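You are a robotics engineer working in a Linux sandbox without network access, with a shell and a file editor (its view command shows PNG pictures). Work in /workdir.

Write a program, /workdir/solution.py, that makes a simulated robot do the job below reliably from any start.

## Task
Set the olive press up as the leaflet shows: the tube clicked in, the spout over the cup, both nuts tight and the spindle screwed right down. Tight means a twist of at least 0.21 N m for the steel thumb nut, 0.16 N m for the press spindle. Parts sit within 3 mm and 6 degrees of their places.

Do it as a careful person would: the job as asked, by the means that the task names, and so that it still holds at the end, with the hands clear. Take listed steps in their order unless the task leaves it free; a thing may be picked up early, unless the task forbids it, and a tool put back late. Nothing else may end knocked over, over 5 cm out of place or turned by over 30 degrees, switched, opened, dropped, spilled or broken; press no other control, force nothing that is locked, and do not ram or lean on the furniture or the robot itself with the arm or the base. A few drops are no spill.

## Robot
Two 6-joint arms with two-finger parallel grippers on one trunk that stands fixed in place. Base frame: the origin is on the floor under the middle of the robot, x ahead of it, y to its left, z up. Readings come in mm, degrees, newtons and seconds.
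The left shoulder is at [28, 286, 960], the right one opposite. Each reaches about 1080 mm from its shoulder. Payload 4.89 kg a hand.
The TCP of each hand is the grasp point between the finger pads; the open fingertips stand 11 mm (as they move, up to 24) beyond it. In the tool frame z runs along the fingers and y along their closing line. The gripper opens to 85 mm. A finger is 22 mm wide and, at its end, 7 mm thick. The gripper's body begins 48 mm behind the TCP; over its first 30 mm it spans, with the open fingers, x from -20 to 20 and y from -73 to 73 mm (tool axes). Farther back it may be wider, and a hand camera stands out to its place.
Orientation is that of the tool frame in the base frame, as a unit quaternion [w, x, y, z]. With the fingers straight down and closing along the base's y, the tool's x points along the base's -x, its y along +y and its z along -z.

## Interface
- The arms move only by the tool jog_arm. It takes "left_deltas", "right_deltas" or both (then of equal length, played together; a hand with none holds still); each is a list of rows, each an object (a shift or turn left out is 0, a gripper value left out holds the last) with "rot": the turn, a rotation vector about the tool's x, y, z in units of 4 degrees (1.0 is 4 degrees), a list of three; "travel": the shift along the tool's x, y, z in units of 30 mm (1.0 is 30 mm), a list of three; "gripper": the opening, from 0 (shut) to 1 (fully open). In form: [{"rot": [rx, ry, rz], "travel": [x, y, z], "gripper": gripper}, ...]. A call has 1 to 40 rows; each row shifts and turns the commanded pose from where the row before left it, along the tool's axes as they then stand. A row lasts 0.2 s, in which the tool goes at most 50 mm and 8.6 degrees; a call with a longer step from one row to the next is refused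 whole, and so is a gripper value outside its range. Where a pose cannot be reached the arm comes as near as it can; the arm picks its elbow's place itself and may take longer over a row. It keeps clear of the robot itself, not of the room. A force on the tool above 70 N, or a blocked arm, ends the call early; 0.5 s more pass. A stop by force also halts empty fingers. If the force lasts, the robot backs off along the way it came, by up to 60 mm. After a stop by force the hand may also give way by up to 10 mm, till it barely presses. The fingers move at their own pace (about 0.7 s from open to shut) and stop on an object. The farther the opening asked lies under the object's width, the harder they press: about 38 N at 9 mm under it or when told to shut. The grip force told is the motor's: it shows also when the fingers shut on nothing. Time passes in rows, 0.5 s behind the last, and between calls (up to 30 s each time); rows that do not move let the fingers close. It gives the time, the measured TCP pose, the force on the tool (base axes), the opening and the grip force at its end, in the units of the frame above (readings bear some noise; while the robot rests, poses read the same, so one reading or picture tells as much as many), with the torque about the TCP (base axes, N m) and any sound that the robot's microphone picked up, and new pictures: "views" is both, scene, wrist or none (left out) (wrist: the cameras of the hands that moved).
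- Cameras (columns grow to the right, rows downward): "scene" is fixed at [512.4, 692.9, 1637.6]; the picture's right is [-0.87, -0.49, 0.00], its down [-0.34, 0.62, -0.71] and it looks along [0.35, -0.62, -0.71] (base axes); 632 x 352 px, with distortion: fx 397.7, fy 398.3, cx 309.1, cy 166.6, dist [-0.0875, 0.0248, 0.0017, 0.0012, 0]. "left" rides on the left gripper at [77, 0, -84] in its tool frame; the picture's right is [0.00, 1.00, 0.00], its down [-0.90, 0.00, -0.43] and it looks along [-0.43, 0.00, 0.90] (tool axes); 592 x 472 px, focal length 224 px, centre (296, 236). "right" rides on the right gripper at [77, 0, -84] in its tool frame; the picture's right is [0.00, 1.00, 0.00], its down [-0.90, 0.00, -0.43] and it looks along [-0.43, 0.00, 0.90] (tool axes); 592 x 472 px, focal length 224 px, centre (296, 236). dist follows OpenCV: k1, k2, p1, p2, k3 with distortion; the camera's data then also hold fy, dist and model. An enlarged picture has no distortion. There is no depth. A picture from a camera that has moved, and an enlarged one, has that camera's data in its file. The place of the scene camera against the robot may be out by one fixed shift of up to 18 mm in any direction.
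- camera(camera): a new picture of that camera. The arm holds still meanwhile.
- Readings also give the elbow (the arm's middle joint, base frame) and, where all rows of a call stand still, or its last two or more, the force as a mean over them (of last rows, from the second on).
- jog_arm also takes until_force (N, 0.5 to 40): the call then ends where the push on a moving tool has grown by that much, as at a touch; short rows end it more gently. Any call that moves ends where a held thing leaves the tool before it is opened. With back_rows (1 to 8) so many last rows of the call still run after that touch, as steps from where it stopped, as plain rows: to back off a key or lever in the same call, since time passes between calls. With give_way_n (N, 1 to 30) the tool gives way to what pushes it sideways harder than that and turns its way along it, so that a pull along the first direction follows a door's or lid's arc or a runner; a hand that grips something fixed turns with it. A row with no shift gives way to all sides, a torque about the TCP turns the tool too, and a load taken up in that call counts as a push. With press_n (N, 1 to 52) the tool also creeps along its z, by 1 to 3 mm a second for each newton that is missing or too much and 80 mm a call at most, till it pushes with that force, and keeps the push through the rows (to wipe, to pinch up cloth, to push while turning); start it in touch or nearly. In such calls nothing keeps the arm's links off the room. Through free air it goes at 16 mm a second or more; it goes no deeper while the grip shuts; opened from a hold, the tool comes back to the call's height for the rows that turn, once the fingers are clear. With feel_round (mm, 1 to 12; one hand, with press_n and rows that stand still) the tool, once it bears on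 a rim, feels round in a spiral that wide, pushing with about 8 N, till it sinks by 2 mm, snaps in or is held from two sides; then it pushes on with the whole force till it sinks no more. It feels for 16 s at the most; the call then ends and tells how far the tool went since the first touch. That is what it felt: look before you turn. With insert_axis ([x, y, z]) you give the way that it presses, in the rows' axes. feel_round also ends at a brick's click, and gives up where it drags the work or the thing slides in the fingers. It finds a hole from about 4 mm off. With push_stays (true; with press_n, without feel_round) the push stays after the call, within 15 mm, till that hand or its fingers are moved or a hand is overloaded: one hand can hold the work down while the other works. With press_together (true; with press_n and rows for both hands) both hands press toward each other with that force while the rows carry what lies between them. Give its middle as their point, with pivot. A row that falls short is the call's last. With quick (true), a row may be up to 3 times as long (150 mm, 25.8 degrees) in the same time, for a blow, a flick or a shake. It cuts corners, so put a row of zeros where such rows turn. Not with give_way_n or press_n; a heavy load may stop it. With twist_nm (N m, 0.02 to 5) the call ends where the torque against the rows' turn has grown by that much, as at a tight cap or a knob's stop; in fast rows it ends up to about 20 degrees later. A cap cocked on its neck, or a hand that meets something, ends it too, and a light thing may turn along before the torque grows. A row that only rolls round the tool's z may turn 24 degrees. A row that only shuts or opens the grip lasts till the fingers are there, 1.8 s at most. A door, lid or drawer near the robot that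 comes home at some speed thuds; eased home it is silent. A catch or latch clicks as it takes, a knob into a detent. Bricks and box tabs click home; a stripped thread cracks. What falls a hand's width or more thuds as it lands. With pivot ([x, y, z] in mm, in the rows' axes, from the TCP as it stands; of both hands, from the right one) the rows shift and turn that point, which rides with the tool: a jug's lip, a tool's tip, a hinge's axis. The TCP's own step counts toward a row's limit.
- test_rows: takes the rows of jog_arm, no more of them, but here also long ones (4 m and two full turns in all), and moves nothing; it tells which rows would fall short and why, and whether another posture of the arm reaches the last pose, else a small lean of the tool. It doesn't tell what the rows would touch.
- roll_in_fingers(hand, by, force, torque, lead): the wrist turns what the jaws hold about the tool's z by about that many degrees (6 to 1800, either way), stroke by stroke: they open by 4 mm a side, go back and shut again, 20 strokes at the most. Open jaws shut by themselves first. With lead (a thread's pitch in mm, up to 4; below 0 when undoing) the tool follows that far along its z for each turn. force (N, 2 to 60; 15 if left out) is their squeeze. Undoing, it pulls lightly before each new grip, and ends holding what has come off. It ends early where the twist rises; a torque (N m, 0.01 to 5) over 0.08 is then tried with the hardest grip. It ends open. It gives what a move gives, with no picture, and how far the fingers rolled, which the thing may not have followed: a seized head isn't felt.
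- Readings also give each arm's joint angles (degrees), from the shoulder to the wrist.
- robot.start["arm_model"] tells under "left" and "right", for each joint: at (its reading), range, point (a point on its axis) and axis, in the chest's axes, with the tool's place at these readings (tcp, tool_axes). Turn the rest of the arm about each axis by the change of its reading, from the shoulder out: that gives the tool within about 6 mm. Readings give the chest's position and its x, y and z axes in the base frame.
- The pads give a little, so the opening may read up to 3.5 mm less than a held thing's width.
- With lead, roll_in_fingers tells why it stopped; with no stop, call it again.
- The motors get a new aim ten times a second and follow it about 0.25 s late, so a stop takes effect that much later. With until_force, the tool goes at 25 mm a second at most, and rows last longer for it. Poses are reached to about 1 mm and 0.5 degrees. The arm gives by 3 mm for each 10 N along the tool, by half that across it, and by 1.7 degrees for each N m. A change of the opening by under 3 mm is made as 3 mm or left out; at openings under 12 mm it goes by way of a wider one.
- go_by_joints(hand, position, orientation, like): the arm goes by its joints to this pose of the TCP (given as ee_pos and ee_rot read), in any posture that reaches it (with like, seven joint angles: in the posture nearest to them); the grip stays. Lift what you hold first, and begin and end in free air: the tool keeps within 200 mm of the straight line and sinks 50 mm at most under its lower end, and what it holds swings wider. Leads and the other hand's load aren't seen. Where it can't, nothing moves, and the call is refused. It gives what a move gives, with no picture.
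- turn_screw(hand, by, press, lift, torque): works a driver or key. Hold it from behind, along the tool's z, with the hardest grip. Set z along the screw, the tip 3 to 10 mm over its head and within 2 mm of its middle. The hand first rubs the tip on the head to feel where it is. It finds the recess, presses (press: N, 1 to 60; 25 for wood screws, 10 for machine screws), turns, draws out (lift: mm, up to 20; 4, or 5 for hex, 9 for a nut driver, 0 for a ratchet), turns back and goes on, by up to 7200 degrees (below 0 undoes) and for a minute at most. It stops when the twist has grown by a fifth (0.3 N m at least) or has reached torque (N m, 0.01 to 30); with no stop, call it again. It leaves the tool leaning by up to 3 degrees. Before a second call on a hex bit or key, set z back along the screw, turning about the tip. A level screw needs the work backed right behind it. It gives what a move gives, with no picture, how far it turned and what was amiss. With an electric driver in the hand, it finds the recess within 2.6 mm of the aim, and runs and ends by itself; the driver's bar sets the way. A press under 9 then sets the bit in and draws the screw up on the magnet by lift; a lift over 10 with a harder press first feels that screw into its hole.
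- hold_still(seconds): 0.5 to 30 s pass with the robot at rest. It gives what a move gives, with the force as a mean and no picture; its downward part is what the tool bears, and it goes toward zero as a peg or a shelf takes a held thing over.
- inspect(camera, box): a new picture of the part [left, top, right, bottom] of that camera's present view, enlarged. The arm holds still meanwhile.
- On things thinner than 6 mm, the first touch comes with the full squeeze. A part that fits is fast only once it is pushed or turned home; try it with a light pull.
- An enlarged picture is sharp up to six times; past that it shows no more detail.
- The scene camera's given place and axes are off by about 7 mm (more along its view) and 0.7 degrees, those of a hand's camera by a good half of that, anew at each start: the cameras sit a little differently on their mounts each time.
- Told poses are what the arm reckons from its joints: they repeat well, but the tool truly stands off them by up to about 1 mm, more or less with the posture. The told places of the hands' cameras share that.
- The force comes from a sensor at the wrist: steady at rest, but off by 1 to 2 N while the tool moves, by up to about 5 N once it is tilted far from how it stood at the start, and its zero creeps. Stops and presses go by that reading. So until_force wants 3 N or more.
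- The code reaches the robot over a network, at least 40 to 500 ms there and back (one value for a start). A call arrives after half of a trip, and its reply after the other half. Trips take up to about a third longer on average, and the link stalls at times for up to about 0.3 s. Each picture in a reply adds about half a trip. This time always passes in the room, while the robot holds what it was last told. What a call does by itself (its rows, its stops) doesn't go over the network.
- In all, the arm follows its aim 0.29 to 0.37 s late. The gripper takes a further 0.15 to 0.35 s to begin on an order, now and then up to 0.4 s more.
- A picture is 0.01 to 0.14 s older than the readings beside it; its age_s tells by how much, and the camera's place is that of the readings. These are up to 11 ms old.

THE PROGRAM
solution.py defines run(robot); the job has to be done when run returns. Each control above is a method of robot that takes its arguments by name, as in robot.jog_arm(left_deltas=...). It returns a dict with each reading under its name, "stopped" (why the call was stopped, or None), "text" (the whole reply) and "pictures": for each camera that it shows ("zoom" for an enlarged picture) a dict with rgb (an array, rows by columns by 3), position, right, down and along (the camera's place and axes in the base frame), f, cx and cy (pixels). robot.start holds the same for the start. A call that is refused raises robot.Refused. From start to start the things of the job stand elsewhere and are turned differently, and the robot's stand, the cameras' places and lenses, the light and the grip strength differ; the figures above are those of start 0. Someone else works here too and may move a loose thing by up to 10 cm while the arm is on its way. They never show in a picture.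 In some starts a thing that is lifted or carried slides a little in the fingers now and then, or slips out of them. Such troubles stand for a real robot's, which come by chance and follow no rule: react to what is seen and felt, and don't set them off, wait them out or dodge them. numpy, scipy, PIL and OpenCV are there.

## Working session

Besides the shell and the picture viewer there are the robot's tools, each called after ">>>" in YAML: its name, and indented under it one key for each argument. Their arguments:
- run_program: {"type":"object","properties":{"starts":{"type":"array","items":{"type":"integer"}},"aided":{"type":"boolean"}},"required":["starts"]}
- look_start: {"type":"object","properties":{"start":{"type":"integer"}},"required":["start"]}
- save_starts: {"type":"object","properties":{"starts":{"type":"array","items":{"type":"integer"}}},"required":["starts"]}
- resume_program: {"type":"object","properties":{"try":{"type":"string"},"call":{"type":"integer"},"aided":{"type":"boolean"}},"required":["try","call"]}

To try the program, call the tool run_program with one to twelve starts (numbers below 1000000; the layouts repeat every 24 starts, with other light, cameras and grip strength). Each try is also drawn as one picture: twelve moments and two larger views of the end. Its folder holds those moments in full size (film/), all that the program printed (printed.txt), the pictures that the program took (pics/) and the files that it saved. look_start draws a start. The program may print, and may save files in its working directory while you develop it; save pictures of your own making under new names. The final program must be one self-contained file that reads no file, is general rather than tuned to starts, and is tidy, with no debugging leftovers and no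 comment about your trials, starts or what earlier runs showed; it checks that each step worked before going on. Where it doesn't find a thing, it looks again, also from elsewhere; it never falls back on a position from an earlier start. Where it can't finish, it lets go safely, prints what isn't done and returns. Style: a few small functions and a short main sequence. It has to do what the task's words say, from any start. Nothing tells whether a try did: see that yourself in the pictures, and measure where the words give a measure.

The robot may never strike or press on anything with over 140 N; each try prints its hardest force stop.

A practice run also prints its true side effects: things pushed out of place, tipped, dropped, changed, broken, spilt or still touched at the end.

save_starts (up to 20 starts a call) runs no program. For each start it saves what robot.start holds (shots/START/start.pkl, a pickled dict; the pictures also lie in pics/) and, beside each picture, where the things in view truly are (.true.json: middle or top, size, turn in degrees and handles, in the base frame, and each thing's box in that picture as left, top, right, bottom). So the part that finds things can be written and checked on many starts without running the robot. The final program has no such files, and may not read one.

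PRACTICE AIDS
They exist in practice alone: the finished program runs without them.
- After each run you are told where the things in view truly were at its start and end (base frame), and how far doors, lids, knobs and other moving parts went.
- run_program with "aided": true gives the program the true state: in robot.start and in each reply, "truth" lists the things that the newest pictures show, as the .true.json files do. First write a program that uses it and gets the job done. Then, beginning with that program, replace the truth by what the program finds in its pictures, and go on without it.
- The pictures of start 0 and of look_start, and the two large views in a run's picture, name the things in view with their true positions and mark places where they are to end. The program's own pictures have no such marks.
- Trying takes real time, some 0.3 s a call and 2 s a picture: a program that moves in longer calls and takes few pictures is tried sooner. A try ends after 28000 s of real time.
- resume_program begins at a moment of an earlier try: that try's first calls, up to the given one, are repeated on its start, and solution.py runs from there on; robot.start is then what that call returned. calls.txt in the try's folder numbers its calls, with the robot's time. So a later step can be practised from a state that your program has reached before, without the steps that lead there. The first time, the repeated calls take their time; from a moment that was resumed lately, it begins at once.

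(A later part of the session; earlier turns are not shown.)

```bash
cd /workdir && cat src/00_head.py src/10_pose.py src/20_kin.py src/30_pic.py src/32_fit.py
```

```text
"""Sets up the olive press in the order of its leaflet.

Lengths are in mm, angles in degrees, and poses are 4x4 matrices in the robot's base frame.
"""
import contextlib
import dataclasses
import functools
import itertools
import math

import cv2
import numpy as np
from scipy.ndimage import gaussian_filter1d
from scipy.optimize import least_squares
from scipy.spatial.transform import Rotation


class Trouble(Exception):
    """A step did not work out."""


# ---------------------------------------------------------------- poses

def shift(x=0.0, y=0.0, z=0.0):
    pose = np.eye(4)
    pose[:3, 3] = x, y, z
    return pose


def spin(axis, angle):
    """A turn about the 'x', 'y' or 'z' axis."""
    i, j = {'x': (1, 2), 'y': (2, 0), 'z': (0, 1)}[axis]
    c, s = math.cos(math.radians(angle)), math.sin(math.radians(angle))
    pose = np.eye(4)
    pose[i, i], pose[i, j], pose[j, i], pose[j, j] = c, -s, s, c
    return pose


def nudge(six):
    """The pose made of a shift and a rotation vector."""
    pose = shift(*six[:3])
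    pose[:3, :3] = Rotation.from_rotvec(six[3:], degrees=True).as_matrix()
    return pose


def between(a, b):
    """The shift and rotation vector from pose a to pose b, in a's axes."""
    step = inverse(a) @ b
    return np.r_[step[:3, 3], Rotation.from_matrix(step[:3, :3]).as_rotvec(degrees=True)]


def inverse(pose):
    back = np.eye(4)
    back[:3, :3] = pose[:3, :3].T
    return back @ shift(*-pose[:3, 3])


def carry(pose, points):
    return np.asarray(points, float) @ pose[:3, :3].T + pose[:3, 3]


def carry_balls(pose, balls):
    return np.c_[carry(pose, balls[:, :3]), balls[:, 3]]


def norm(vectors):
    return np.linalg.norm(vectors, axis=-1)


def unit(vectors):
    return vectors / np.maximum(norm(vectors), 1e-9)[..., None]


def bearing(vector):
    return math.degrees(math.atan2(vector[1], vector[0]))


def pointing(azimuth=0, tilt=0, roll=0):
    """The tool's attitude: fingers down, tilted to point towards an azimuth, rolled about itself."""
    return spin('z', azimuth) @ spin('y', 180 - tilt) @ spin('z', roll)


# ---------------------------------------------------------------- the arms' build

SHOULDER = np.array([60.0, -420.0, 960.0])      # of the right arm; the left one is its mirror image
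UPPER_ARM, FOREARM, WRIST_SIDE, WRIST_NECK, HAND = 425.0, 392.0, 134.0, 100.0, 242.0
JOINT_LOW = np.array([-100, -60, 12, -60, -160, -170])
JOINT_HIGH = np.array([100, 105, 155, 265, 160, 170])
MIRROR = {'right': np.eye(4), 'left': np.diag([1.0, -1.0, 1.0, 1.0])}


def forward(side, joints):
    """The tool's pose, and the places of the elbow and the three wrist joints."""
    elbow = shift(*SHOULDER) @ spin('z', joints[0]) @ spin('y', joints[1]) @ shift(z=UPPER_ARM)
    first = elbow @ spin('y', joints[2]) @ shift(z=FOREARM)
    second = first @ shift(y=WRIST_SIDE) @ spin('y', -joints[3])
    third = second @ shift(x=WRIST_NECK) @ spin('x', 90 - joints[4])
    tool = third @ spin('z', -joints[5]) @ pointing() @ shift(z=HAND)
    links = carry(MIRROR[side], [link[:3, 3] for link in (elbow, first, second, third)])
    return MIRROR[side] @ tool @ MIRROR[side], links


def backward(side, tool, flipped=False):
    """The joint angles for a pose of the tool, or None where the arm cannot take it."""
    tool = MIRROR[side] @ tool @ MIRROR[side]
    wrist = tool[:3, 3] - HAND * tool[:3, 2] - SHOULDER
    if norm(wrist[:2]) < 2 * WRIST_SIDE:
        return None
    pan = bearing(wrist) - math.degrees(math.asin(WRIST_SIDE / norm(wrist[:2])))
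    turns = (spin('z', -pan) @ tool @ pointing())[:3, :3]
    sign = -1 if flipped else 1
    pitch = bearing(sign * turns[[2, 0], 2])
    swing = bearing([-turns[1, 2], sign * norm(turns[1, :2])])
    roll = -bearing(sign * turns[1, [1, 0]])
    x, _, z = carry(spin('z', -pan), wrist) - WRIST_NECK * spin('y', pitch)[:3, 0]
    cosine = (x * x + z * z - UPPER_ARM ** 2 - FOREARM ** 2) / (2 * UPPER_ARM * FOREARM)
    if abs(cosine) > 1:
        return None
    bend = math.acos(cosine)
    lift = bearing([z, x]) - bearing([UPPER_ARM + FOREARM * cosine, FOREARM * math.sin(bend)])
    bend = math.degrees(bend)
    joints = np.array([pan, lift, bend, (lift + bend - pitch + 76) % 360 - 76, swing, roll])
    inside = np.all(joints > JOINT_LOW) and np.all(joints < JOINT_HIGH) and abs(joints[4]) > 20
    return joints if inside else None


def tip_length(opening):
    """How far the fingertips stand beyond the TCP."""
    return 24 - 13.4 * (opening / 85) ** 2.8


@functools.lru_cache
def hand_balls(opening):
    """Balls (x, y, z, radius) in the tool's axes that cover the gripper and its camera."""
    tip, half = tip_length(opening), opening / 2
    profile = (3.5, 4, 4), (6.5, 13, 6.5), (6.5, 29, 6.5), (9, 46, 9), (25, 50, 8)
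    finger = [(x, half + y, tip - back, r) for x in (-7, 7) for y, back, r in profile]
    finger += [(0, half / 2 + 40, tip / 2 - 60, 14), (0, 58, -74, 15), (0, 20, -76, 24)]
    body = [(82, 0, -100, 21), (-42, 0, -102, 24), (0, 0, -125, 42), (0, 0, -165, 42), (0, 0, -205, 45)]
    return np.vstack([finger, np.multiply(finger, (1, -1, 1, 1)), body])


def arm_balls(side, joints, opening, load=()):
    """Balls in the base frame that cover the forearm, the wrist, the hand and its load."""
    tool, links = forward(side, joints)
    hand = np.vstack([hand_balls(opening), *load])
    limbs = np.vstack([np.linspace(links[0], links[1], 6), np.linspace(links[1], links[3], 3)[1:], links[2]])
    return np.vstack([carry_balls(tool, hand), np.c_[limbs, np.full(len(limbs), 58)]])


def clearance(balls, blocks):
    """The least gap between balls and upright blocks (x, y, yaw, half length, half width, rounding, top)."""
    x, y, yaw, length, width, rounding, top = blocks.T
    dx, dy = balls[:, :1] - x, balls[:, 1:2] - y
    c, s = np.cos(np.radians(yaw)), np.sin(np.radians(yaw))
    beside = np.hypot(np.maximum(abs(c * dx + s * dy) - length, 0), np.maximum(abs(c * dy - s * dx) - width, 0))
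    beside, above = beside - rounding, balls[:, 2:3] - top
    gap = np.where((beside > 0) & (above > 0), np.hypot(beside, above), np.maximum(beside, above))
    return np.min(gap - balls[:, 3:])


# ---------------------------------------------------------------- pictures

class Picture:
    """A picture with its camera, and the balls that may hide things in it."""

    def __init__(self, shot, correction, hiders, wood=None):
        self.rgb = shot['rgb'].astype(np.float32)
        self.told = np.eye(4)
        self.told[:3] = np.column_stack([shot[key] for key in ('right', 'down', 'along', 'position')])
        self.camera = self.told @ correction
        self.f, self.centre = shot['f'], np.array([shot['cx'], shot['cy']]) - 0.5
        self.hiders, self.wood = hiders, wood

    def project(self, points):
        local = carry(inverse(self.camera), points)
        return self.centre + self.f * local[..., :2] / np.maximum(local[..., 2:], 1)

    def pixel_size(self, points):
        return carry(inverse(self.camera), points)[..., 2] / self.f

    def sample(self, pixels, image=None):
        x, y = np.moveaxis(pixels.astype(np.float32), -1, 0)
        return cv2.remap(self.rgb if image is None else image, x, y, cv2.INTER_LINEAR, borderMode=cv2.BORDER_REPLICATE)

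    def shows(self, points):
        """Which of the points lie in the picture and are not hidden."""
        pixels = self.project(points)
        seen = np.all((pixels > 3) & (pixels < np.array(self.rgb.shape[1::-1]) - 4), axis=-1)
        rays = points - self.camera[:3, 3]
        lengths = norm(rays)
        for ball in self.hiders:
            offset = ball[:3] - self.camera[:3, 3]
            along = np.clip(rays @ offset / lengths, 0, lengths)
            seen &= offset @ offset - along * (2 * (rays @ offset) / lengths - along) > ball[3] ** 2
        return seen


# ---------------------------------------------------------------- fitting outlines to pictures
# An outline is an array of rows (point, tangent, tint). The tint is how the colour on the left of
# the edge differs from that on its right, as the camera sees it; with ANY, every contrast counts.

ANY, LIGHT, DARK, STEEL = (0, 0, 0), (0.3, 0.5, 0.8), (-0.58, -0.58, -0.58), (-0.3, 0.1, 0.95)
BLUE, BLACK, BROWN = (-0.75, -0.6, -0.2), (-0.85, -0.5, -0.1), (-0.7, -0.65, -0.3)
RED, OLIVE = (0.1, -0.95, -0.2), (-1.0, 1.7, -0.9)


def ring(radius, z=0, count=48):
    angles = np.arange(count) * 2 * np.pi / count
    return np.c_[radius * np.cos(angles), radius * np.sin(angles), np.full(count, z)]


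def rectangle(x, y, z=0):
    corners = np.array([(x, -y, z), (x, y, z), (-x, y, z), (-x, -y, z)])
    return np.vstack([segment(a, b, count=int(norm(b - a) / 5))[:, :3] for a, b in zip(corners, np.roll(corners, -1, 0))])


def segment(start, end, tint=ANY, count=12):
    points = np.linspace(start, end, 2 * count + 1)[1::2]
    return np.c_[points, np.tile([*unit(np.subtract(end, start)), *tint], (count, 1))]


def loop(points, tint=ANY):
    return np.c_[points, unit(np.roll(points, -1, 0) - np.roll(points, 1, 0)), np.tile(tint, (len(points), 1))]


def circle(radius, z, tint=ANY, x=0, y=0, count=48):
    return loop(ring(radius, z, count) + (x, y, 0), tint)


def backwards(edges):
    return edges * (1, 1, 1, -1, -1, -1, 1, 1, 1)


def near_side(edges, eye):
    """Which edges of an anticlockwise loop about the z axis lie on the side that faces the eye."""
    return np.cross(eye - edges[:, :3], edges[:, 3:6])[:, 2] > 0


def silhouette(eye, cloud, tint, count=72):
    """The outline of the convex body that a cloud of points spans."""
    rays = cloud - eye
    ahead = unit(rays.mean(axis=0))
    across = unit(np.cross(ahead, (0.6, 0.5, 0.62)))
    flat = rays @ np.c_[across, np.cross(across, ahead)] / (rays @ ahead)[:, None]
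    hull = cv2.convexHull(flat.astype(np.float32), returnPoints=False).ravel()
    hull = np.r_[hull, hull[0]]
    way = np.r_[0, np.cumsum(norm(np.diff(flat[hull], axis=0)))]
    stations = np.linspace(0, way[-1], count, endpoint=False)
    return loop(np.column_stack([np.interp(stations, way, values) for values in cloud[hull].T]), tint)


@functools.lru_cache
def lathe(*profile):
    """The cloud of a body of revolution; its profile is made of (radius, z)."""
    return np.vstack([ring(radius, z, 72) for radius, z in profile])


def find_edges(picture, outline, pose, reach):
    """For each point of an outline in view: the point, the edge found near it, its normal and its contrast."""
    edges = outline(carry(inverse(pose), picture.camera[:3, 3]))
    edges = edges[picture.shows(carry(pose, edges[:, :3]))]
    if not len(edges):
        return np.empty((0, 3)), np.empty((0, 2)), np.empty((0, 2)), np.empty(0)
    points = carry(pose, edges[:, :3])
    pixels, size = picture.project(points), picture.pixel_size(points)
    along = unit(picture.project(carry(pose, edges[:, :3] + 0.1 * edges[:, 3:6])) - pixels)
    inward = along[:, ::-1] * (1, -1)
    width = np.maximum(reach / size, 1.5)[:, None]
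    offsets = np.arange(-math.ceil(1.5 * width.max()) - 3, math.ceil(1.5 * width.max()) + 3.1, 0.5)
    lines = pixels[:, None] + offsets[:, None] * inward[:, None]
    colours = sum(picture.sample(lines + step * along[:, None]) for step in (-1.5, 0, 1.5)) / 3
    slope = gaussian_filter1d(colours, 2, axis=1, order=1) / np.sqrt(colours.mean(axis=(1, 2), keepdims=True) + 20)
    tints = edges[:, None, 6:]
    response = np.where(norm(tints) > 0, np.maximum(np.sum(slope * tints, axis=2), 0), 0.7 * norm(slope))
    peaks = (response >= np.roll(response, 1, axis=1)) & (response > np.roll(response, -1, axis=1))
    scores = (response * peaks * np.exp(-(offsets / width) ** 2))[:, 1:-1]
    best, row = scores.argmax(axis=1) + 1, np.arange(len(edges))
    before, top, after = (response[row, best + i] for i in (-1, 0, 1))
    found = offsets[best] + 0.25 * (after - before) / np.maximum(2 * top - before - after, 1e-6)
    return edges[:, :3], pixels + found[:, None] * inward, inward * size[:, None], top * (scores.max(axis=1) > 0)


def fit(outline, pictures, place, stiffness, reaches):
    """Finds the parameters for which an outline, at place(parameters, picture), lies on the pictures' edges.

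    Each parameter is drawn towards zero with its stiffness. Also gives the share of points that match.
    """
    def misses(parameters):
        return np.concatenate([
            np.sum((picture.project(carry(place(parameters, picture), points)) - found) * normals, axis=1)
            for picture, (points, found, normals, _) in zip(pictures, matches)])

    def cost(parameters):
        miss = misses(parameters)
        return np.r_[weights * miss / (1 + (3 * miss / reach) ** 2) ** 0.45, stiffness * parameters]

    parameters, stiffness = np.zeros(len(stiffness)), np.array(stiffness)
    for reach in reaches:
        matches = [find_edges(picture, outline, place(parameters, picture), reach) for picture in pictures]
        contrast = np.concatenate([match[3] for match in matches])
        if len(contrast) < 12:
            return parameters, 0.0
        weights = np.minimum(contrast / 0.3, 1)
        parameters = least_squares(cost, parameters, max_nfev=15).x
    tolerance = np.maximum(0.8, np.concatenate([norm(match[2]) for match in matches]))
    return parameters, float(np.mean((abs(misses(parameters)) < tolerance) & (contrast > 0.08)))
```

```bash
cd /workdir && cat src/34_shapes.py src/36_find.py
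```

```text
# ---------------------------------------------------------------- the press and its parts
# The press's frame lies on the floor under its middle, with the cup's ring towards -x. A part's frame
# lies in the middle of its underside as it is to be fitted, with z up; the pan's spout is towards -x.
# Mats and disc go either way up, so theirs lies in their very middle.

TABLE, BOARD, BED, PAN_FLOOR, SHOULDERS, BEAM_TOP, STUD_TOPS = 740.0, 754.0, 810.0, 814.0, 904.0, 928.0, 940.0
POSTS, RING_X = (-105.0, 105.0), -117.0
RACK_TOP, SLOT_PITCH = 784.0, 52.0
TABLE_BLOCK = (950, 0, 0, 400, 900, 0, TABLE)


def press_outline(eye):
    return np.vstack([circle(80, BED, (0.7, 0, 0.7), count=96),
                      circle(28.3, BOARD + 4, LIGHT, RING_X), circle(24.3, BOARD + 4, DARK, RING_X),
                      *(circle(5, BOARD + 1, LIGHT, -145, y, 16) for y in (-120, 120)),
                      *(circle(9, SHOULDERS, LIGHT, 0, y, 16) for y in POSTS)])


def bed_outline(eye):
    return np.vstack([silhouette(eye, lathe((80, BED - 10), (80, BED)), RED, 48), circle(28.3, BOARD + 4, STEEL, RING_X)])


def cup_outline(eye):
    return np.vstack([circle(26.5, 46), circle(24, 46, BLUE), silhouette(eye, lathe((20.5, 0), (22, 2), (26.5, 46)), BLUE)])


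def pan_outline(eye):
    rim = np.vstack([circle(75, 24, STEEL, count=90), circle(72, 24, count=90)])
    spout = [segment((-104, -10.5, 16), (-78, -10.5, 16), STEEL), segment((-78, 10.5, 16), (-104, 10.5, 16), STEEL),
             *(segment((-104, y, 16), (-78, y, 16)) for y in (-7.5, 7.5))]
    return np.vstack([rim[(rim[:, 0] > 0) | (abs(rim[:, 1]) > 12)], *spout, circle(4, 19, count=12)])


def tube_outline(eye):
    facing = [angle for angle in range(0, 360, 30) if math.cos(math.radians(angle - bearing(eye))) > 0.7]
    dots = [loop(carry(spin('z', angle) @ shift(11, 0, z) @ spin('y', 90), ring(1.2, count=4)), DARK)
            for angle in facing for z in (24, 34, 44)]
    return np.vstack([silhouette(eye, lathe((10.4, 0), (10.4, 53.5), (5.2, 62)), STEEL), *dots])


def mat_outline(eye):
    return silhouette(eye, lathe((55, -4.3), (58, -3), (59.2, 0), (58, 3), (55, 4.3)), OLIVE, 90)


def disc_outline(eye):
    """Its rim, which is all that stands out while it is on edge."""
    rim = np.vstack([circle(60, -2, STEEL, count=120), backwards(circle(60, 2, STEEL, count=120))])
    return rim[np.tile(near_side(rim[:120], eye), 2)]


def disc_face(eye):
    face = math.copysign(2, eye[2])
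    return np.vstack([circle(60, face, count=90), circle(12.5, face, count=30)]) if abs(eye[2]) > 40 else disc_outline(eye)


def block_outline(eye):
    return np.vstack([silhouette(eye, lathe((58, 0), (58, 12)), BROWN), circle(22, 36, count=32)])


def beam_outline(eye):
    top = loop(rectangle(20, 125, 24))
    return np.vstack([silhouette(eye, np.vstack([rectangle(20, 125), top[:, :3]]), RED, 116), top[near_side(top, eye)],
                      circle(8.3, 24, DARK, count=20), *(circle(4.5, 24, DARK, 0, y, 16) for y in POSTS)])


def nut_outline(eye):
    return np.vstack([circle(14, 17, STEEL), circle(4.1, 17, DARK, count=24)])


def on_the_knob(points):
    """The points, moved in or out to the six-lobed side of the spindle's knob."""
    x, y, z = points.T
    radius = 25.2 + 2.3 * np.cos(6 * np.arctan2(y, x)) - np.maximum(z - 70, 0)
    return np.c_[unit(points[:, :2]) * radius[:, None], z]


def spindle_outline(eye):
    knob = silhouette(eye, on_the_knob(lathe((1, 57), (1, 70), (1, 73))), BLACK, 90)
    shaft = silhouette(eye, lathe((6, 0), (7.6, 2), (7.6, 50)), STEEL, 56)
    towards = eye - shaft[:, :3]
    clear = (eye[2] < 56) | (norm((shaft[:, :3] + towards * (56 - shaft[:, 2:3]) / towards[:, 2:])[:, :2]) > 28)
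    return np.vstack([loop(on_the_knob(knob[:, :3]), BLACK), shaft[clear & (shaft[:, 2] < 48)]])


def stand_outline(eye):
    return np.vstack([circle(8.5, 30, DARK), loop(rectangle(28, 28, 30))])


# ---------------------------------------------------------------- finding things by their colours
# For each tint, the range of its (brightness, greyness, rosiness), all measured against the table's wood.

COLOURS = {
    STEEL: ((0.1, 0.16, -0.2), (9, 0.9, 0.15)),
    BLUE: ((-9, 1.25, -9), (0, 9, 9)),
    BLACK: ((-1.4, 0.5, -0.2), (0.1, 1.45, 0.2)),
    RED: ((-9, -9, 0.15), (9, 0.9, 9)),
    BROWN: ((-1.1, 0.14, 0.02), (-0.05, 0.6, 0.25)),
    OLIVE: ((-9, -9, -9), (9, 0.35, -0.075)),
    DARK: ((-9, -9, -9), (-0.7, 9, 9)),
}
SOFTNESS = (0.2, 0.1, 0.05)
TABLE_TOP = np.array([(x, y, TABLE) for x in range(580, 1100, 3) for y in range(-690, 690, 3)])


def wood_colour(picture):
    points = TABLE_TOP[::67]
    points = points[picture.shows(points) & (abs(points[:, 0] - 830) < 200) & (abs(abs(points[:, 1]) - 400) < 200)]
    return np.median(picture.sample(picture.project(points)[None])[0], axis=0)


def likeness(picture, tint):
    """How well each pixel has the colour of this tint, from 0 to 1."""
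    red, green, blue = np.moveaxis(np.log((cv2.GaussianBlur(picture.rgb, (0, 0), 0.8) + 10) / (picture.wood + 10)), -1, 0)
    bright, cool = (red + green + blue) / 3, blue - red
    features = np.dstack([bright, cool - 0.45 * bright, red - green + 0.45 * cool])
    low, high = COLOURS[tint]
    inside = np.minimum(features - low, high - features) / SOFTNESS
    return np.clip(inside.min(axis=2) + 0.5, 0, 1).astype(np.float32)


def colour_match(picture, outline, pose, shifts=np.zeros((1, 3)), stride=1):
    """For each shift of the pose: how far the outline has its own colours inside it and others outside."""
    eye = picture.camera[:3, 3]
    edges = outline(carry(inverse(pose), eye))[::stride]
    marks = []
    for tint in COLOURS:
        own = edges[np.all(edges[:, 6:] == tint, axis=1)]
        if len(own):
            points = carry(pose, own[:, :3])
            inward = unit(np.cross(eye - points, own[:, 3:6] @ pose[:3, :3].T))
            outside, *inside = (picture.sample(picture.project(shifts[:, None] + points + depth * inward), likeness(picture, tint))
                                for depth in (-3.5, 1.5, 4, 7))
            marks.append(np.max(inside, axis=0) - outside)
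    return np.hstack(marks).mean(axis=1)


def search(picture, part, area, count):
    """The poses in which a part may be resting in an area of the table, the likeliest first."""
    image = likeness(picture, part.tint)
    size = int(4 * part.bounds(np.eye(4))[1] / picture.pixel_size(area.mean(axis=0)))
    patches = cv2.dilate(image, np.ones((11, 11))) - cv2.blur(image, (size, size))
    found = []
    for rest, yaws in part.rests:
        tops = area + (0, 0, np.max(carry(rest, part.balls[:, :3])[:, 2] + part.balls[:, 3]))
        strength = [picture.sample(piece[None], patches)[0] for piece in np.array_split(picture.project(tops), 8)]
        strong = np.concatenate(strength) > 0.45
        spots = area[strong][picture.shows(tops[strong])]
        cells = np.unique(spots // 60, axis=0, return_inverse=True)[1].ravel()
        for cell in set(cells):
            group = spots[cells == cell]
            middle = group.mean(axis=0)
            marks = np.array([colour_match(picture, part.outline, shift(*middle) @ spin('z', yaw) @ rest, group - middle, 3)
                              for yaw in yaws])
            found += [(mark, spot, rest, yaws[i]) for mark, i, spot in zip(marks.max(axis=0), marks.argmax(axis=0), group) if mark > 0.25]
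    best = []
    for _, spot, rest, yaw in sorted(found, key=lambda entry: -entry[0]):
        if len(best) < count and all(norm(spot - better) > 25 for better, _ in best):
            best.append((spot, shift(*spot) @ spin('z', yaw) @ rest))
    return [pose for _, pose in best]
```

```bash
cd /workdir && cat src/40_arm.py src/50_parts.py
```

```text
# ---------------------------------------------------------------- moving an arm

ROW_TRAVEL, ROW_TURN = 30.0, 4.0                # the units of a row
REST = np.array([-12.0, -8, 98, 100, 90, 0])
FLIP_POSTURES = {False: np.array([-11.0, -11, 130, 179, 81, -5]), True: np.array([-10.0, 3, 91, -26, -81, -5])}


class Arm:
    """One arm with its gripper and camera; blocks maps names to the things that it must not hit."""

    def __init__(self, robot, side, blocks):
        self.robot, self.side, self.blocks = robot, side, blocks
        self.outwards = 1 if side == 'left' else -1
        self.other = self.press = self.wood = None
        self.held = self.origin = None          # the held part's pose in the tool's axes, and where it was taken
        self.load, self.things, self.correction, self.rest = [], [], np.eye(4), REST
        self.sounds = ''
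        self.read(robot.start)
        self.aim = self.pose
        self.full_view = Picture(robot.start['pictures'][side], self.correction, [])
        self.mount = inverse(self.pose) @ self.full_view.told

    def read(self, reply):
        value = lambda name: np.array(reply[f'{self.side}_{name}'], float)
        self.pose = shift(*value('ee_pos'))
        self.pose[:3, :3] = Rotation.from_quat(np.roll(value('ee_rot'), -1)).as_matrix()
        self.joints = np.delete(value('joint angles'), 2)
        self.force, self.moment, self.opening = value('force'), value('moment'), float(value('opening'))
        self.reply = reply
        self.sounds += ''.join(line for line in reply.get('text', '').splitlines() if line.startswith('heard'))

    def balls(self, joints=None, loaded=True):
        return arm_balls(self.side, self.joints if joints is None else joints, self.opening, self.load if loaded else [])

    def obstacles(self, *ignored):
        return np.array([block for name, group in self.blocks.items() if name not in ignored for block in group], float)

    def rows(self, poses, step, turn):
        """Rows that lead the commanded pose through the poses, in the tenths to which the robot takes them."""
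        rows = []
        for goal in poses:
            start, whole = self.aim, between(self.aim, goal)
            count = max(1, math.ceil(max(norm(whole[:3]) / step, norm(whole[3:]) / turn)))
            for share in np.arange(1, count + 1) / count:
                six = between(self.aim, start @ nudge(share * whole)).round(1)
                rows.append({'travel': list(six[:3] / ROW_TRAVEL), 'rot': list(six[3:] / ROW_TURN)})
                self.aim = self.aim @ nudge(six)
        return rows

    def jog(self, rows, **options):
        """Plays rows; returns why they were stopped, or None."""
        for first in range(0, len(rows), 40):
            self.read(self.robot.jog_arm(**{self.side + '_deltas': rows[first:first + 40]}, **options))
            if self.reply['stopped']:
                self.aim = self.pose
                if 'left the tool' in self.reply['stopped']:
                    self.load, self.held = [], None
                break
        return self.reply['stopped']

    def follow(self, *poses, step=30, turn=7, **options):
        return self.jog(self.rows(poses, step, turn), **options)

    def move(self, *poses, step=30):
        stopped = self.follow(*poses, step=step)
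        if stopped or norm(between(self.pose, poses[-1])[:3]) > 15:
            self.aim = self.pose
            raise Trouble(f'the {self.side} arm did not get through ({stopped})')

    def settle(self, goal, within=0.45):
        """Moves to a pose and takes up what the arm's dead band leaves."""
        self.move(goal)
        for _ in range(4):
            miss = between(self.pose, goal)
            if norm(miss[:3]) < within and norm(miss[3:]) < within:
                break
            self.aim = self.aim @ nudge(-0.7 * miss)
            self.move(shift(z=2.5) @ goal, shift(z=2.5) @ goal, goal, goal)

    def grip(self, opening):
        self.jog([{'gripper': float(np.clip(opening / 85, 0, 1))}])

    def feel(self):
        """The force on the tool at rest."""
        self.jog([{}] * 3)
        return self.force

    def raised(self, joints):
        """Postures above this one, each with how much higher it is; straight above it as far as the arm reaches."""
        tool = forward(self.side, joints)[0]
        straight = [(rise, backward(self.side, shift(z=rise) @ tool, joints[4] < 0)) for rise in (40, 80, 130, 200)]
        swung = [(15 * angle, joints - angle * np.array([0, 1, 0, 1, 0, 0])) for angle in (0, 7, 15, 25, 40)]
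        return [(rise, posture) for rise, posture in straight + swung if posture is not None and abs(posture - joints).max() < 90]

    def route(self, goal):
        """Joint angles along a free way to the goal, raised at its ends as far as needed."""
        blocks, other = self.obstacles(), self.other.balls()

        def gap(joints):
            balls = self.balls(joints)
            apart = norm(balls[:, None, :3] - other[:, :3]) - balls[:, 3:] - other[:, 3]
            return min(clearance(balls, blocks), apart.min())

        tightest = min(gap(self.joints), gap(goal))
        pairs = sorted(itertools.product(self.raised(self.joints), self.raised(goal)), key=lambda pair: pair[0][0] + pair[1][0])
        for margin, ((_, first), (_, last)) in itertools.product((20, 10, 4), pairs):
            corners = [self.joints, first, last, goal]
            way = [joints for a, b in zip(corners, corners[1:]) for joints in self.leg(a, b)]
            if all(gap(joints) > min(margin, tightest - 2) for joints in way):
                return way
        raise Trouble(f'no free way for the {self.side} arm')

    def leg(self, start, end):
        """Joint angles from start to end, at most a row apart."""
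        poses = [forward(self.side, joints)[0] for joints in np.linspace(start, end, 9)]
        steps = np.array(list(map(between, poses, poses[1:])))
        count = 8 * max(norm(steps[:, :3]).max() / (20 if self.load else 38), norm(steps[:, 3:]).max() / 7.5)
        return np.linspace(start, end, math.ceil(count) + 1)[1:]

    def flip(self, flipped):
        """Turns the wrist over, where there is room for it."""
        for aside in np.outer((0, -7, 7, -14, -21), (1, 0, 0, 0, 0, 0)):
            self.travel(FLIP_POSTURES[not flipped] + aside)
            goal = FLIP_POSTURES[flipped] + aside
            pose = forward(self.side, goal)[0]
            with contextlib.suppress(self.robot.Refused):
                self.read(self.robot.go_by_joints(hand=self.side, position=list(pose[:3, 3]), like=list(np.insert(goal, 2, 0)),
                                                  orientation=list(np.roll(Rotation.from_matrix(pose[:3, :3]).as_quat(), 1))))
                self.aim = self.pose
            if flipped == (self.joints[4] < 0):
                return
        raise Trouble(f'the {self.side} wrist could not be turned over')

    def travel(self, goal):
        """Goes to these joint angles through free air."""
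        if (goal[4] < 0) != (self.joints[4] < 0):
            self.flip(bool(goal[4] < 0))
        if norm(between(self.aim, self.pose)[:3]) > 1.5 or norm(between(self.aim, self.pose)[3:]) > 0.8:
            log('aim off', between(self.aim, self.pose))
            self.aim = self.pose
        if abs(goal - self.joints).max() > 0.5:
            self.move(*(forward(self.side, joints)[0] for joints in self.route(goal)), step=45)

    def stand_by(self):
        self.travel(self.rest)

    def go(self, pose, flipped=False):
        goal = backward(self.side, pose, flipped)
        if goal is None:
            raise Trouble(f'out of reach of the {self.side} arm')
        self.travel(goal)

    def ease(self, poses, flipped, opening, blocks):
        """How well the arm can take all these poses: more with room about it and away from its limits."""
        postures = [backward(self.side, pose, flipped) for pose in poses]
        if any(joints is None for joints in postures) or np.ptp(postures, axis=0).max() > 180:
            return -math.inf
        marks = []
        for joints in postures:
            balls = arm_balls(self.side, joints, opening)
            gap = clearance(balls, blocks)
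            if min(gap, np.min(balls[:, 2] - balls[:, 3]) - TABLE) < 0:
                return -math.inf
            marks.append(12 * math.log(min(gap, 30) + 1) + min(joints[2], 45) / 3
                         - abs(joints[5]) / 25 - (abs(abs(joints[4]) - 90) / 25) ** 2)
        return min(marks)

    def viewpoint(self, target, distance, attitude):
        """The tool's pose from which its camera sees a target clear of the fingers."""
        sight = self.mount[:3, 3] + distance * unit(np.array([-0.17, 0, 1]))
        return shift(*target) @ attitude @ shift(*-sight)

    def snap(self, target, radius):
        """An enlarged picture of the ball about a target."""
        view = self.full_view
        view.camera = self.pose @ self.mount @ self.correction
        corners = view.project(target + radius * np.vstack([np.eye(3), -np.eye(3)]) @ view.camera[:3, :3].T)
        size = np.array(view.rgb.shape[1::-1])
        low = np.clip(corners[[0, 1, 3, 4]].min(axis=0), 0, size - 30)
        high = np.clip(corners[[0, 1, 3, 4]].max(axis=0), low + 30, size)
        reply = self.robot.inspect(camera=self.side, box=[int(v) for v in (*low, *high)])
        hiders = np.vstack([carry_balls(self.pose, hand_balls(self.opening)[:-5]), self.other.balls(loaded=False)])
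        return Picture(reply['pictures']['zoom'], self.correction, hiders, self.wood)


# ---------------------------------------------------------------- the parts

@dataclasses.dataclass
class Grasp:
    hold: np.ndarray        # the tool's pose in the part's frame
    width: float            # between the fingers
    cost: float


def grasp(fingertips, width, cost=0):
    """The grasp in which the fingers end at a pose in the part's frame."""
    return Grasp(fingertips @ shift(z=-tip_length(width)), width, cost)


def balls_at(points, radius):
    return np.c_[points, np.full(len(points), radius)]


@dataclasses.dataclass(eq=False)
class Part:
    name: str
    outline: object
    tint: tuple             # of its top
    balls: np.ndarray       # cover it
    rests: list             # (pose on the table with its top over the origin, yaws to try)
    grasps: list = ()
    makeshifts: list = ()   # grasps that will only do to shift it on the table
    spare: float = 24       # how much wider than the part the fingers open on their way to it
    symmetry: int = 0       # the least turn about its axis that leaves it as it was; 0 if it is round
    entry: float = 12       # from how far above its place it has to go straight down
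    push: float = 4         # the force with which it is felt to be down
    lookalikes: list = ()   # poses in its own frame that it is easily mistaken for
    close_outline: object = None

    def turned(self, pose):
        """Poses that are all as good as this one."""
        return [pose @ spin('z', angle) @ spin('x', flip) for angle in range(0, 360, self.symmetry or 10)
                for flip in ((0, 180) if self.rests is IN_THE_RACK else (0,))]

    def aligned(self, pose, model):
        """The pose, turned about its axis as near to the model as makes no difference."""
        angle = bearing((inverse(pose) @ model)[:, 0])
        return pose @ spin('z', self.symmetry * round(angle / self.symmetry) if self.symmetry else angle)

    def blocks(self, pose):
        return [(x, y, 0, 0, 0, r, z + r) for x, y, z, r in carry_balls(pose, self.balls)]

    def bounds(self, pose):
        """The middle and the radius of a ball about it."""
        middle = (self.balls[:, :3].min(axis=0) + self.balls[:, :3].max(axis=0)) / 2
        return carry(pose, middle), np.max(norm(self.balls[:, :3] - middle) + self.balls[:, 3])


PRESS_BALLS = np.vstack([balls_at([(0, y, z) for y in POSTS for z in range(810, 950, 15)], 14), (0, 0, 790, 90)])
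UPRIGHT = [(np.eye(4), [0])]
IN_THE_RACK = [(shift(z=67) @ spin('y', -90), range(0, 180, 5))]

BED_PLATE = Part('press', bed_outline, RED, np.array([(0, 0, BED - 80, 80)]), [(shift(z=-TABLE), range(-20, 21, 4))])
STAND = Part('stand', stand_outline, DARK, balls_at([(x, y, 15) for x in (-15, 15) for y in (-15, 15)], 15), UPRIGHT)
CUP = Part('cup', cup_outline, BLUE, np.array([(0, 0, 20, 28)]), UPRIGHT,
           grasps=[grasp(shift(z=26) @ pointing(0, tilt), 54, tilt / 5) for tilt in (0, 12, 25)])
PAN = Part('pan', pan_outline, STEEL, balls_at([*ring(64, 12, 16), (-92, 0, 10)], 13), [(np.eye(4), range(0, 360, 5))],
           symmetry=360, lookalikes=[spin('z', angle) for angle in (-9, -4.5, 4.5, 9)],
           grasps=[grasp(spin('z', angle) @ shift(73.5, 0, 8 + abs(tilt) / 6) @ pointing(90, tilt, roll), 3, abs(tilt) / 3)
                   for angle in (140, 130, 120) for tilt in (0, -20, 20) for roll in (0, 180)])
TUBE = Part('tube', tube_outline, STEEL, balls_at([(0, 0, z) for z in (11, 31, 51)], 12),
            [(shift(-31, 0, 11) @ spin('y', 90), range(0, 360, 10))], entry=21, push=6, lookalikes=[shift(z=62) @ spin('x', 180)],
            grasps=[grasp(shift(9 - 11 * math.cos(math.radians(tilt)), 0, 42) @ pointing(0, tilt, roll), 22)
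                    for tilt, roll in ((45, 0), (55, 0), (62, 180), (70, 180))])
MAT = Part('mat', mat_outline, OLIVE, balls_at([*ring(54, 0, 24), *ring(30, 0, 8)], 7), IN_THE_RACK, entry=27,
           grasps=[grasp(shift(x=-40) @ pointing(0, 90, roll), 10) for roll in (90, -90)])
DISC = Part('disc', disc_outline, STEEL, balls_at([*ring(56, 0, 24), *ring(30, 0, 8)], 5), IN_THE_RACK, entry=27,
            lookalikes=[shift(z=-4), shift(z=4)], close_outline=disc_face,
            grasps=[grasp(shift(x=-40) @ pointing(0, 90, roll), 4) for roll in (90, -90)])
BLOCK = Part('block', block_outline, BROWN, np.vstack([balls_at(ring(50, 6, 20), 9), (0, 0, 15, 23)]), UPRIGHT, entry=24, push=6,
             grasps=[grasp(shift(z=18 + tilt / 6) @ pointing(0, tilt), 46, tilt / 5) for tilt in (0, 15, 30)])
BEAM = Part('beam', beam_outline, RED, balls_at([(x, y, 12) for x in (-9, 9) for y in range(-114, 115, 19)], 13),
            [(np.eye(4), range(0, 180, 3))], spare=16, symmetry=180, entry=42, push=15,
            grasps=[grasp(shift(0, tilt / 6 - y, 4 + tilt / 7) @ pointing(90, tilt, roll), 40, tilt / 8 + y / 2)
                    for y in (0, 30) for tilt, roll in ((15, 0), (30, 0), (45, 0), (30, 180), (45, 180), (55, 180))],
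            makeshifts=[grasp(shift(0, y, 4 + abs(lean) / 2 + tilt / 7) @ spin('y', lean) @ pointing(90, tilt), 40, abs(lean) + abs(y) / 2)
                        for y in (0, -30, 30, -60, 60) for lean in (0, -8, 8, -15, 15, -21, 21) for tilt in (0, 25)])
NUT = Part('nut', nut_outline, STEEL, balls_at(ring(7, 8, 6), 9), UPRIGHT, spare=20, push=5,
           grasps=[grasp(shift(tilt / 15, 0, 3 + tilt / 7) @ pointing(0, tilt), 30, tilt / 8) for tilt in (20, 30, 40)])
SPINDLE = Part('spindle', spindle_outline, BLACK,
               np.vstack([balls_at(ring(18, 64, 6), 10), balls_at([(0, 0, z) for z in (8, 24, 40)], 9)]),
               [(shift(z=3), range(0, 60, 10)), (shift(-55, 0, 7.5) @ spin('y', 74), range(0, 360, 8))],
               spare=16, symmetry=60, entry=27, push=8, lookalikes=[spin('z', angle) for angle in (20, 40)],
               grasps=[grasp(shift(z=z) @ pointing(0, tilt, roll) @ shift(z=14), 55, tilt / 10 + 2 * (z - 65))
                       for z in (65, 70) for tilt in (28, 40, 55, 70, 85) for roll in (0, 180)],
               makeshifts=[grasp(shift(-12, 0, 65) @ pointing(0, 90, roll), 16) for roll in (90, -90)])
```

```bash
cd /workdir && cat src/60_look.py src/70_handle.py
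```

```text
# ---------------------------------------------------------------- looking

# Stiffnesses of three shifts, three turns and the part's turn about its own axis.
ON_A_LEVEL = (0.2, 0.2, 20, 20, 20, 0.1, 0.05)     # a part that rests, in the base's axes
IN_THE_JAWS = (0.1, 0.6, 0.1, 1.5, 0.2, 1.5, 0.1)   # a part that is held, in the tool's axes
IN_THE_PRESS = (0.1, 0.1, 0.3, 1, 1, 0.1, 0.05)     # a part that has been fitted, in the base's axes
VIEWS = ((820, 340, 520, 0, 6), (850, 100, 500, 10, 12), (800, 420, 440, 35, 22))   # x, y, distance, azimuth, tilt


@dataclasses.dataclass(eq=False)
class Thing:
    """A part as seen somewhere, with a mark from 0 to 1 for how well it matched."""
    part: Part
    pose: np.ndarray
    mark: float

    def covers(self, other):
        hull = cv2.convexHull(carry(self.pose, self.part.balls[:, :3])[:, :2].astype(np.float32))
        middle = other.part.bounds(other.pose)[0]
        return cv2.pointPolygonTest(hull, tuple(middle[:2]), True) > -10 - self.part.balls[:, 3].min()


def refine(outline, pictures, guess, axes, stiffness, reaches):
    """Moves a guessed pose, along and about the given axes, until the outline lies on the pictures' edges."""
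    def place(values, _=None):
        return axes @ nudge(values[:6]) @ inverse(axes) @ guess @ spin('z', values[6])

    values, share = fit(outline, pictures, place, stiffness, reaches)
    return place(values), share


def identify(picture, part, guess, lookalikes, reaches=(6, 4, 2, 1, 1)):
    """The part as it rests near the guess."""
    def attempt(start):
        pose, share = refine(part.outline, [picture], start, shift(*part.bounds(guess)[0]), ON_A_LEVEL, reaches)
        return Thing(part, part.aligned(pose, start), share * max(0, colour_match(picture, part.outline, pose)[0]))

    return max((attempt(guess @ other) for other in (np.eye(4), *lookalikes)), key=lambda thing: thing.mark)


def look_at(arm, part, guess, lookalikes=()):
    middle, radius = part.bounds(guess)
    return identify(arm.snap(middle, radius + 15), part, guess, lookalikes)


def look_with_both(arm, part, guesses, axes, stiffness):
    """The part as both hands' cameras see it near one of the guesses, by this arm's reckoning."""
    middle, radius = part.bounds(guesses[0])
    pictures = [each.snap(middle, radius + 12) for each in (arm, arm.other)]
    pictures[1].camera = arm.press @ inverse(arm.other.press) @ pictures[1].camera
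    outline, reaches = part.close_outline or part.outline, (radius / 8 + 4, 5, 3, 2, 1, 1)
    pose, share = max((refine(outline, pictures, guess, axes, stiffness, reaches) for guess in guesses), key=lambda fitted: fitted[1])
    return Thing(part, part.aligned(pose, guesses[0]), share)


def look_in_press(arm, part, seat):
    """The part as it is seen at its seat, with both hands out of the way."""
    for each in (arm, arm.other):
        each.stand_by()
    arm.feel()
    goal = arm.press @ seat
    return look_with_both(arm, part, [goal @ other for other in (np.eye(4), *part.lookalikes)], shift(*part.bounds(goal)[0]), IN_THE_PRESS)


def overview(arm, view, middle_y=0):
    x, y, distance, azimuth, tilt = view
    target = np.array([x, middle_y + arm.outwards * y, TABLE])
    arm.other.stand_by()
    arm.go(arm.viewpoint(target, distance, pointing(-arm.outwards * azimuth, tilt)))
    if arm.opening < 80:
        arm.grip(85)
    arm.feel()
    picture = arm.snap(target, 340)
    if arm.wood is None:
        arm.wood = picture.wood = wood_colour(picture)
    return picture


def slots_beside(mats):
    """The places in the rack next to these mats and between them."""
    poses = [mat.pose @ shift(z=step * SLOT_PITCH) for mat in mats for step in (-1, 1, -2, 2, -3, 3)]
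    taken = [mat.pose for mat in mats]
    return [pose for n, pose in enumerate(poses) if all(norm((pose - other)[:3, 3]) > 25 for other in taken + poses[:n])]


def look_round(arm, view, parts):
    """Notes which of the parts stand on this arm's half of the table, and where."""
    picture = overview(arm, view, arm.press[1, 3])
    x, y, _ = carry(inverse(arm.press), TABLE_TOP).T
    beside_press = (x < -160) | (abs(y) > 135) & ((x < 140) | (abs(y) > 250))
    in_reach = norm((TABLE_TOP - carry(MIRROR[arm.side], SHOULDER))[:, :2]) < 1040
    area = TABLE_TOP[(abs(arm.outwards * y - 320) < 350) & beside_press & in_reach]
    picture.hiders = np.vstack([picture.hiders, carry_balls(arm.press, PRESS_BALLS)])
    things = []
    for group in (set(parts) - {DISC}, set(parts) & {DISC}, {STAND}):
        candidates = []
        for part in group:
            mats = [thing for thing in things if thing.part is MAT]
            guesses = slots_beside(mats) if part is DISC else search(picture, part, area, 2 + 2 * parts.count(part))
            candidates += [identify(picture, part, guess, (), (4, 2, 1.5)) for guess in guesses]
        for thing in sorted(candidates, key=lambda thing: -thing.mark):
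            wanted = sum(other.part is thing.part for other in things) < max(1, parts.count(thing.part))
            if wanted and thing.mark > 0.15 and not any(other.covers(thing) or thing.covers(other) for other in things):
                things.append(thing)
    log('round', arm.side, *(f'{t.part.name} {t.part.bounds(t.pose)[0][:2].round()} {t.mark:.2f};' for t in things))
    for thing in arm.things:
        arm.blocks.pop(thing, None)
    arm.things = things
    arm.blocks.update({thing: thing.part.blocks(thing.pose) for thing in things})
    arm.blocks['rack'] += [(*thing.pose[:2, 3], bearing(thing.pose[:, 2]), 26, 52, 0, RACK_TOP)
                           for thing in things if thing.part in (MAT, DISC)]


def find(arms, part, parts):
    """The arm that has the part before it, and the part as it sees it; parts are all that are still loose."""
    def marks(arm):
        return [thing.mark for thing in arm.things if thing.part is part] + [0]

    for view, arm in itertools.product(VIEWS, sorted(arms, key=lambda arm: -max(marks(arm)))):
        look_round(arm, view, parts)
        for thing in (thing for thing in arm.things if thing.part is part):
            closer = look_at(arm, part, thing.pose, part.lookalikes)
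            log('closer', part.name, closer.pose[:3, 3], closer.mark)
            if closer.mark > 0.25:
                thing.pose = closer.pose
                return arm, thing
    raise Trouble(f'the {part.name} was not found')


def calibrate(arm, press):
    """Sees the press from several sides, which gives both its pose and how the camera sits on the hand."""
    target, pictures = carry(press, (-40, 0, 800)), []
    arm.other.stand_by()
    for distance, azimuth, tilt, roll in ((330, 20, 30, -85), (300, 20, 45, 0), (350, 15, 33, 130), (560, 60, 42, 0)):
        arm.go(arm.viewpoint(target, distance, pointing(-arm.outwards * azimuth, tilt, -arm.outwards * roll)))
        arm.feel()
        pictures.append(arm.snap(target, 175))

    def place(values, picture):
        return picture.camera @ inverse(picture.told @ nudge(values[3:])) @ press @ shift(*values[:2]) @ spin('z', values[2])

    values, share = fit(press_outline, pictures, place, [0, 0, 0] + [0.02] * 6, (12, 8, 5, 3, 2, 1.5, 1, 1))
    log('calibrate', arm.side, values, share)
    if share > 0.55:
        arm.correction, arm.press = nudge(values[3:]), press @ shift(*values[:2]) @ spin('z', values[2])
        arm.rest = arm.joints
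    return share > 0.55


def press_blocks(press):
    def block(x, y, *size):
        return (*carry(press, (x, y, 0))[:2], bearing(press[:, 0]), *size)

    return [block(-40, 0, 120, 135, 0, BOARD), block(0, 0, 20, 125, 0, 800), block(0, 0, 0, 0, 80, BED),
            *(block(0, y, 0, 0, 9, SHOULDERS) for y in POSTS), *(block(0, y, 0, 0, 4, STUD_TOPS) for y in POSTS),
            block(330, 0, 150, 250, 0, 800), block(350, 0, 130, 250, 0, 1010)]


def survey(arms, parts):
    """Finds the press, calibrates both cameras on it and notes what stands about."""
    for view, arm in itertools.product(VIEWS[1:] + VIEWS[:1], arms):
        for guess in search(overview(arm, view), BED_PLATE, TABLE_TOP, 1):
            log('press', guess[:2, 3], bearing(guess[:, 0]))
            arm.blocks['press'] = press_blocks(guess)
            arm.blocks['unseen'] = [(*TABLE_BLOCK[:6], 870)]
            if calibrate(arm, guess) and calibrate(arm.other, arm.press):
                arm.blocks['press'] = press_blocks(arm.press)
                for each in (arm.other, arm):
                    look_round(each, VIEWS[0], parts)
                del arm.blocks['unseen']
                return
    raise Trouble('the press was not found')


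# ---------------------------------------------------------------- taking and placing

BACK = shift(z=-70)                             # from a grasp to the pose before it
HOVER = 20                                      # how far over its entry a part is carried


@dataclasses.dataclass
class Plan:
    ease: float
    grasp: Grasp
    flipped: bool           # whether the wrist is turned over
    here: np.ndarray        # the part's pose when it is taken
    goal: np.ndarray        # and when it is let go


def plan_grasp(arm, thing, goals, grasps):
    """The best way to take a thing to one of the goals, or None."""
    part, blocks = thing.part, arm.obstacles(thing, 'table')

    def best(poses, opening, rise):
        tools = [pose @ way.hold for pose in poses]
        marks = [arm.ease((tool, tool @ BACK, shift(z=rise) @ tool), flipped, opening, blocks) for tool in tools]
        return max(marks), poses[np.argmax(marks)]

    plans = []
    for way, flipped in itertools.product(grasps, (False, True)):
        taking, here = best(part.turned(thing.pose), way.width + part.spare, 45)
        if taking > -math.inf:
            placing, goal = best(goals, way.width + 8, part.entry + HOVER)
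            plans.append(Plan(taking + placing - way.cost - 10 * flipped, way, flipped, here, goal))
    return max((plan for plan in plans if plan.ease > -math.inf), key=lambda plan: plan.ease, default=None)


def plan_shift(arm, thing, goals):
    """A way to shift a thing to a free spot of the table from which it can be taken to one of the goals, or None."""
    part, blocks = thing.part, arm.obstacles(thing, 'table')
    for rest, _ in part.rests[::-1] if part.makeshifts else ():
        for x, y, yaw in itertools.product((800, 730), (400, 320, 480), (0, 45, -45, 90, -90, 135, -135, 180)):
            spot = shift(x, arm.outwards * y, TABLE) @ spin('z', yaw) @ rest
            if clearance(carry_balls(spot, part.balls), blocks) > 40:
                plan = plan_grasp(arm, thing, part.turned(spot), [*part.grasps, *part.makeshifts])
                if plan and plan_grasp(arm, dataclasses.replace(thing, pose=spot), goals, part.grasps):
                    return plan
    return None


def reach(arm, tool, part):
    """Goes forward, with care, to a pose in which the open fingers stand about a part."""
    arm.settle(tool @ shift(z=-50))
    if arm.follow(tool, step=5, until_force=6):
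        raise Trouble(f'the fingers met something at the {part.name}')


def close_on(arm, way, part):
    arm.grip(way.width - 12)
    if not -4 < arm.opening - way.width < 6:
        raise Trouble(f'the fingers missed the {part.name}')


def take(arm, thing, plan):
    """Grips the thing and lifts it; the arm then knows it as its load."""
    part = thing.part
    arm.grip(plan.grasp.width + part.spare)
    arm.go(plan.here @ plan.grasp.hold @ BACK, plan.flipped)
    arm.feel()
    seen = look_at(arm, part, plan.here, [other for other in part.lookalikes if other[2, 2] > 0])
    log('seen', part.name, between(plan.here, seen.pose), seen.mark)
    if seen.mark < 0.15 or norm(between(plan.here, seen.pose)[:3]) > 15:
        raise Trouble(f'the {part.name} is no longer where it was')
    tool = seen.pose @ plan.grasp.hold
    reach(arm, tool, part)
    close_on(arm, plan.grasp, part)
    log('grip', part.name, arm.opening, arm.force)
    arm.blocks.pop(thing, None)
    arm.origin = seen.pose
    carry_as(arm, part, seen.pose)
    arm.move(shift(z=45) @ tool, step=12)


def carry_as(arm, part, pose):
    arm.held = inverse(arm.pose) @ pose
    arm.load = [carry_balls(arm.held, part.balls)]


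def check_hold(arm, part):
    """Measures how the part sits in the fingers."""
    arm.feel()
    guess, pads = arm.pose @ arm.held, arm.pose @ shift(z=15)
    guesses = [guess, *(guess @ other for other in part.lookalikes),
               *(pads @ spin('y', angle) @ inverse(pads) @ guess for angle in (-9, 9))]
    seen = look_with_both(arm, part, guesses, pads, IN_THE_JAWS)
    log('hold', part.name, between(pads, seen.pose @ inverse(guess) @ pads), seen.mark)
    if seen.mark < 0.3:
        raise Trouble(f'the {part.name} has shifted in the fingers')
    carry_as(arm, part, seen.pose)


def lower(arm, part, goal, beyond=8):
    """Takes the held part down to a touch, giving way to the side where it binds; returns its height over the goal."""
    tool = goal @ inverse(arm.held)
    arm.settle(shift(z=part.entry) @ tool)
    free, aside = arm.feel(), np.zeros(2)
    for height in np.arange(part.entry - 3, -beyond - 1, -3):
        if arm.follow(*[shift(*aside, height) @ tool] * 3):
            raise Trouble(f'the {part.name} could not be lowered ({arm.reply["stopped"]})')
        push = arm.force - free
        log('   down', height, arm.pose[:3, 3] - tool[:3, 3], push)
        if push[2] > part.push:
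            arm.move(shift(*aside, max(height, arm.pose[2, 3] - tool[2, 3] - 1)) @ tool)
            break
        aside = np.clip(aside + push[:2] / 6, -3, 3)
    log('lower', arm.pose[:3, 3] - tool[:3, 3], push, aside)
    return arm.pose[2, 3] - tool[2, 3]


def release(arm, by=12):
    arm.grip(arm.opening + by)
    arm.load, arm.held = [], None
    arm.move(arm.aim @ BACK, step=10)


def go_over(arm, part, goal):
    """Carries the held part to above a goal."""
    arm.go(shift(z=part.entry + HOVER) @ goal @ inverse(arm.held), arm.joints[4] < 0)


def set_aside(arm, part, spot):
    go_over(arm, part, spot)
    lower(arm, part, spot, beyond=15)
    release(arm)


def bring(arms, part, loose, seat, found=None):
    """Fetches the part to above its seat, which is given in the press's frame; returns the arm and the part's goal."""
    for _ in range(3):
        arm, thing = found or find(arms, part, loose)
        goals, found = part.turned(arm.press @ seat), None
        direct = plan_grasp(arm, thing, goals, part.grasps)
        plan = direct or plan_shift(arm, thing, goals)
        if not plan:
            break
        log('plan', part.name, bool(direct), plan.ease, *(backward(arm.side, T @ plan.grasp.hold, plan.flipped).round() for T in (plan.here, plan.goal)))
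        take(arm, thing, plan)
        if direct:
            go_over(arm, part, plan.goal)
            return arm, plan.goal
        set_aside(arm, part, plan.goal)
    raise Trouble(f'no way to take the {part.name}')


def fit_in(arm, part, goal, beyond):
    """Lowers the held part into its place, trying to the sides where it will not go in, and lets go."""
    blocks = arm.obstacles('table')
    for x, y in ((0, 0), (0, 0), (1.5, 0), (-1.5, 0), (0, 1.5), (0, -1.5)):
        check_hold(arm, part)
        tool = goal @ inverse(arm.held)
        if arm.ease((tool, shift(z=part.entry) @ tool), arm.joints[4] < 0, arm.opening, blocks - (0, 0, 0, 0, 0, 0, 3)) == -math.inf:
            break
        if lower(arm, part, shift(x, y) @ goal, beyond) < 2.2:
            return release(arm, 8 if part.rests is IN_THE_RACK else 12)
        arm.move(shift(z=part.entry + HOVER / 2) @ tool, step=8)
    raise Trouble(f'the {part.name} would not go into its place')


def back_off(arm, part):
    """After a mishap: puts back what the hand still holds, or draws the empty hand away."""
    if arm.held is not None:
        arm.follow(shift(z=30) @ arm.aim, step=8)
        with contextlib.suppress(Trouble):
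            set_aside(arm, part, arm.origin)
    if arm.held is None and clearance(arm.balls(), arm.obstacles()) < 70:
        arm.grip(arm.opening + 20)
        arm.follow(arm.aim @ BACK, step=10)
```

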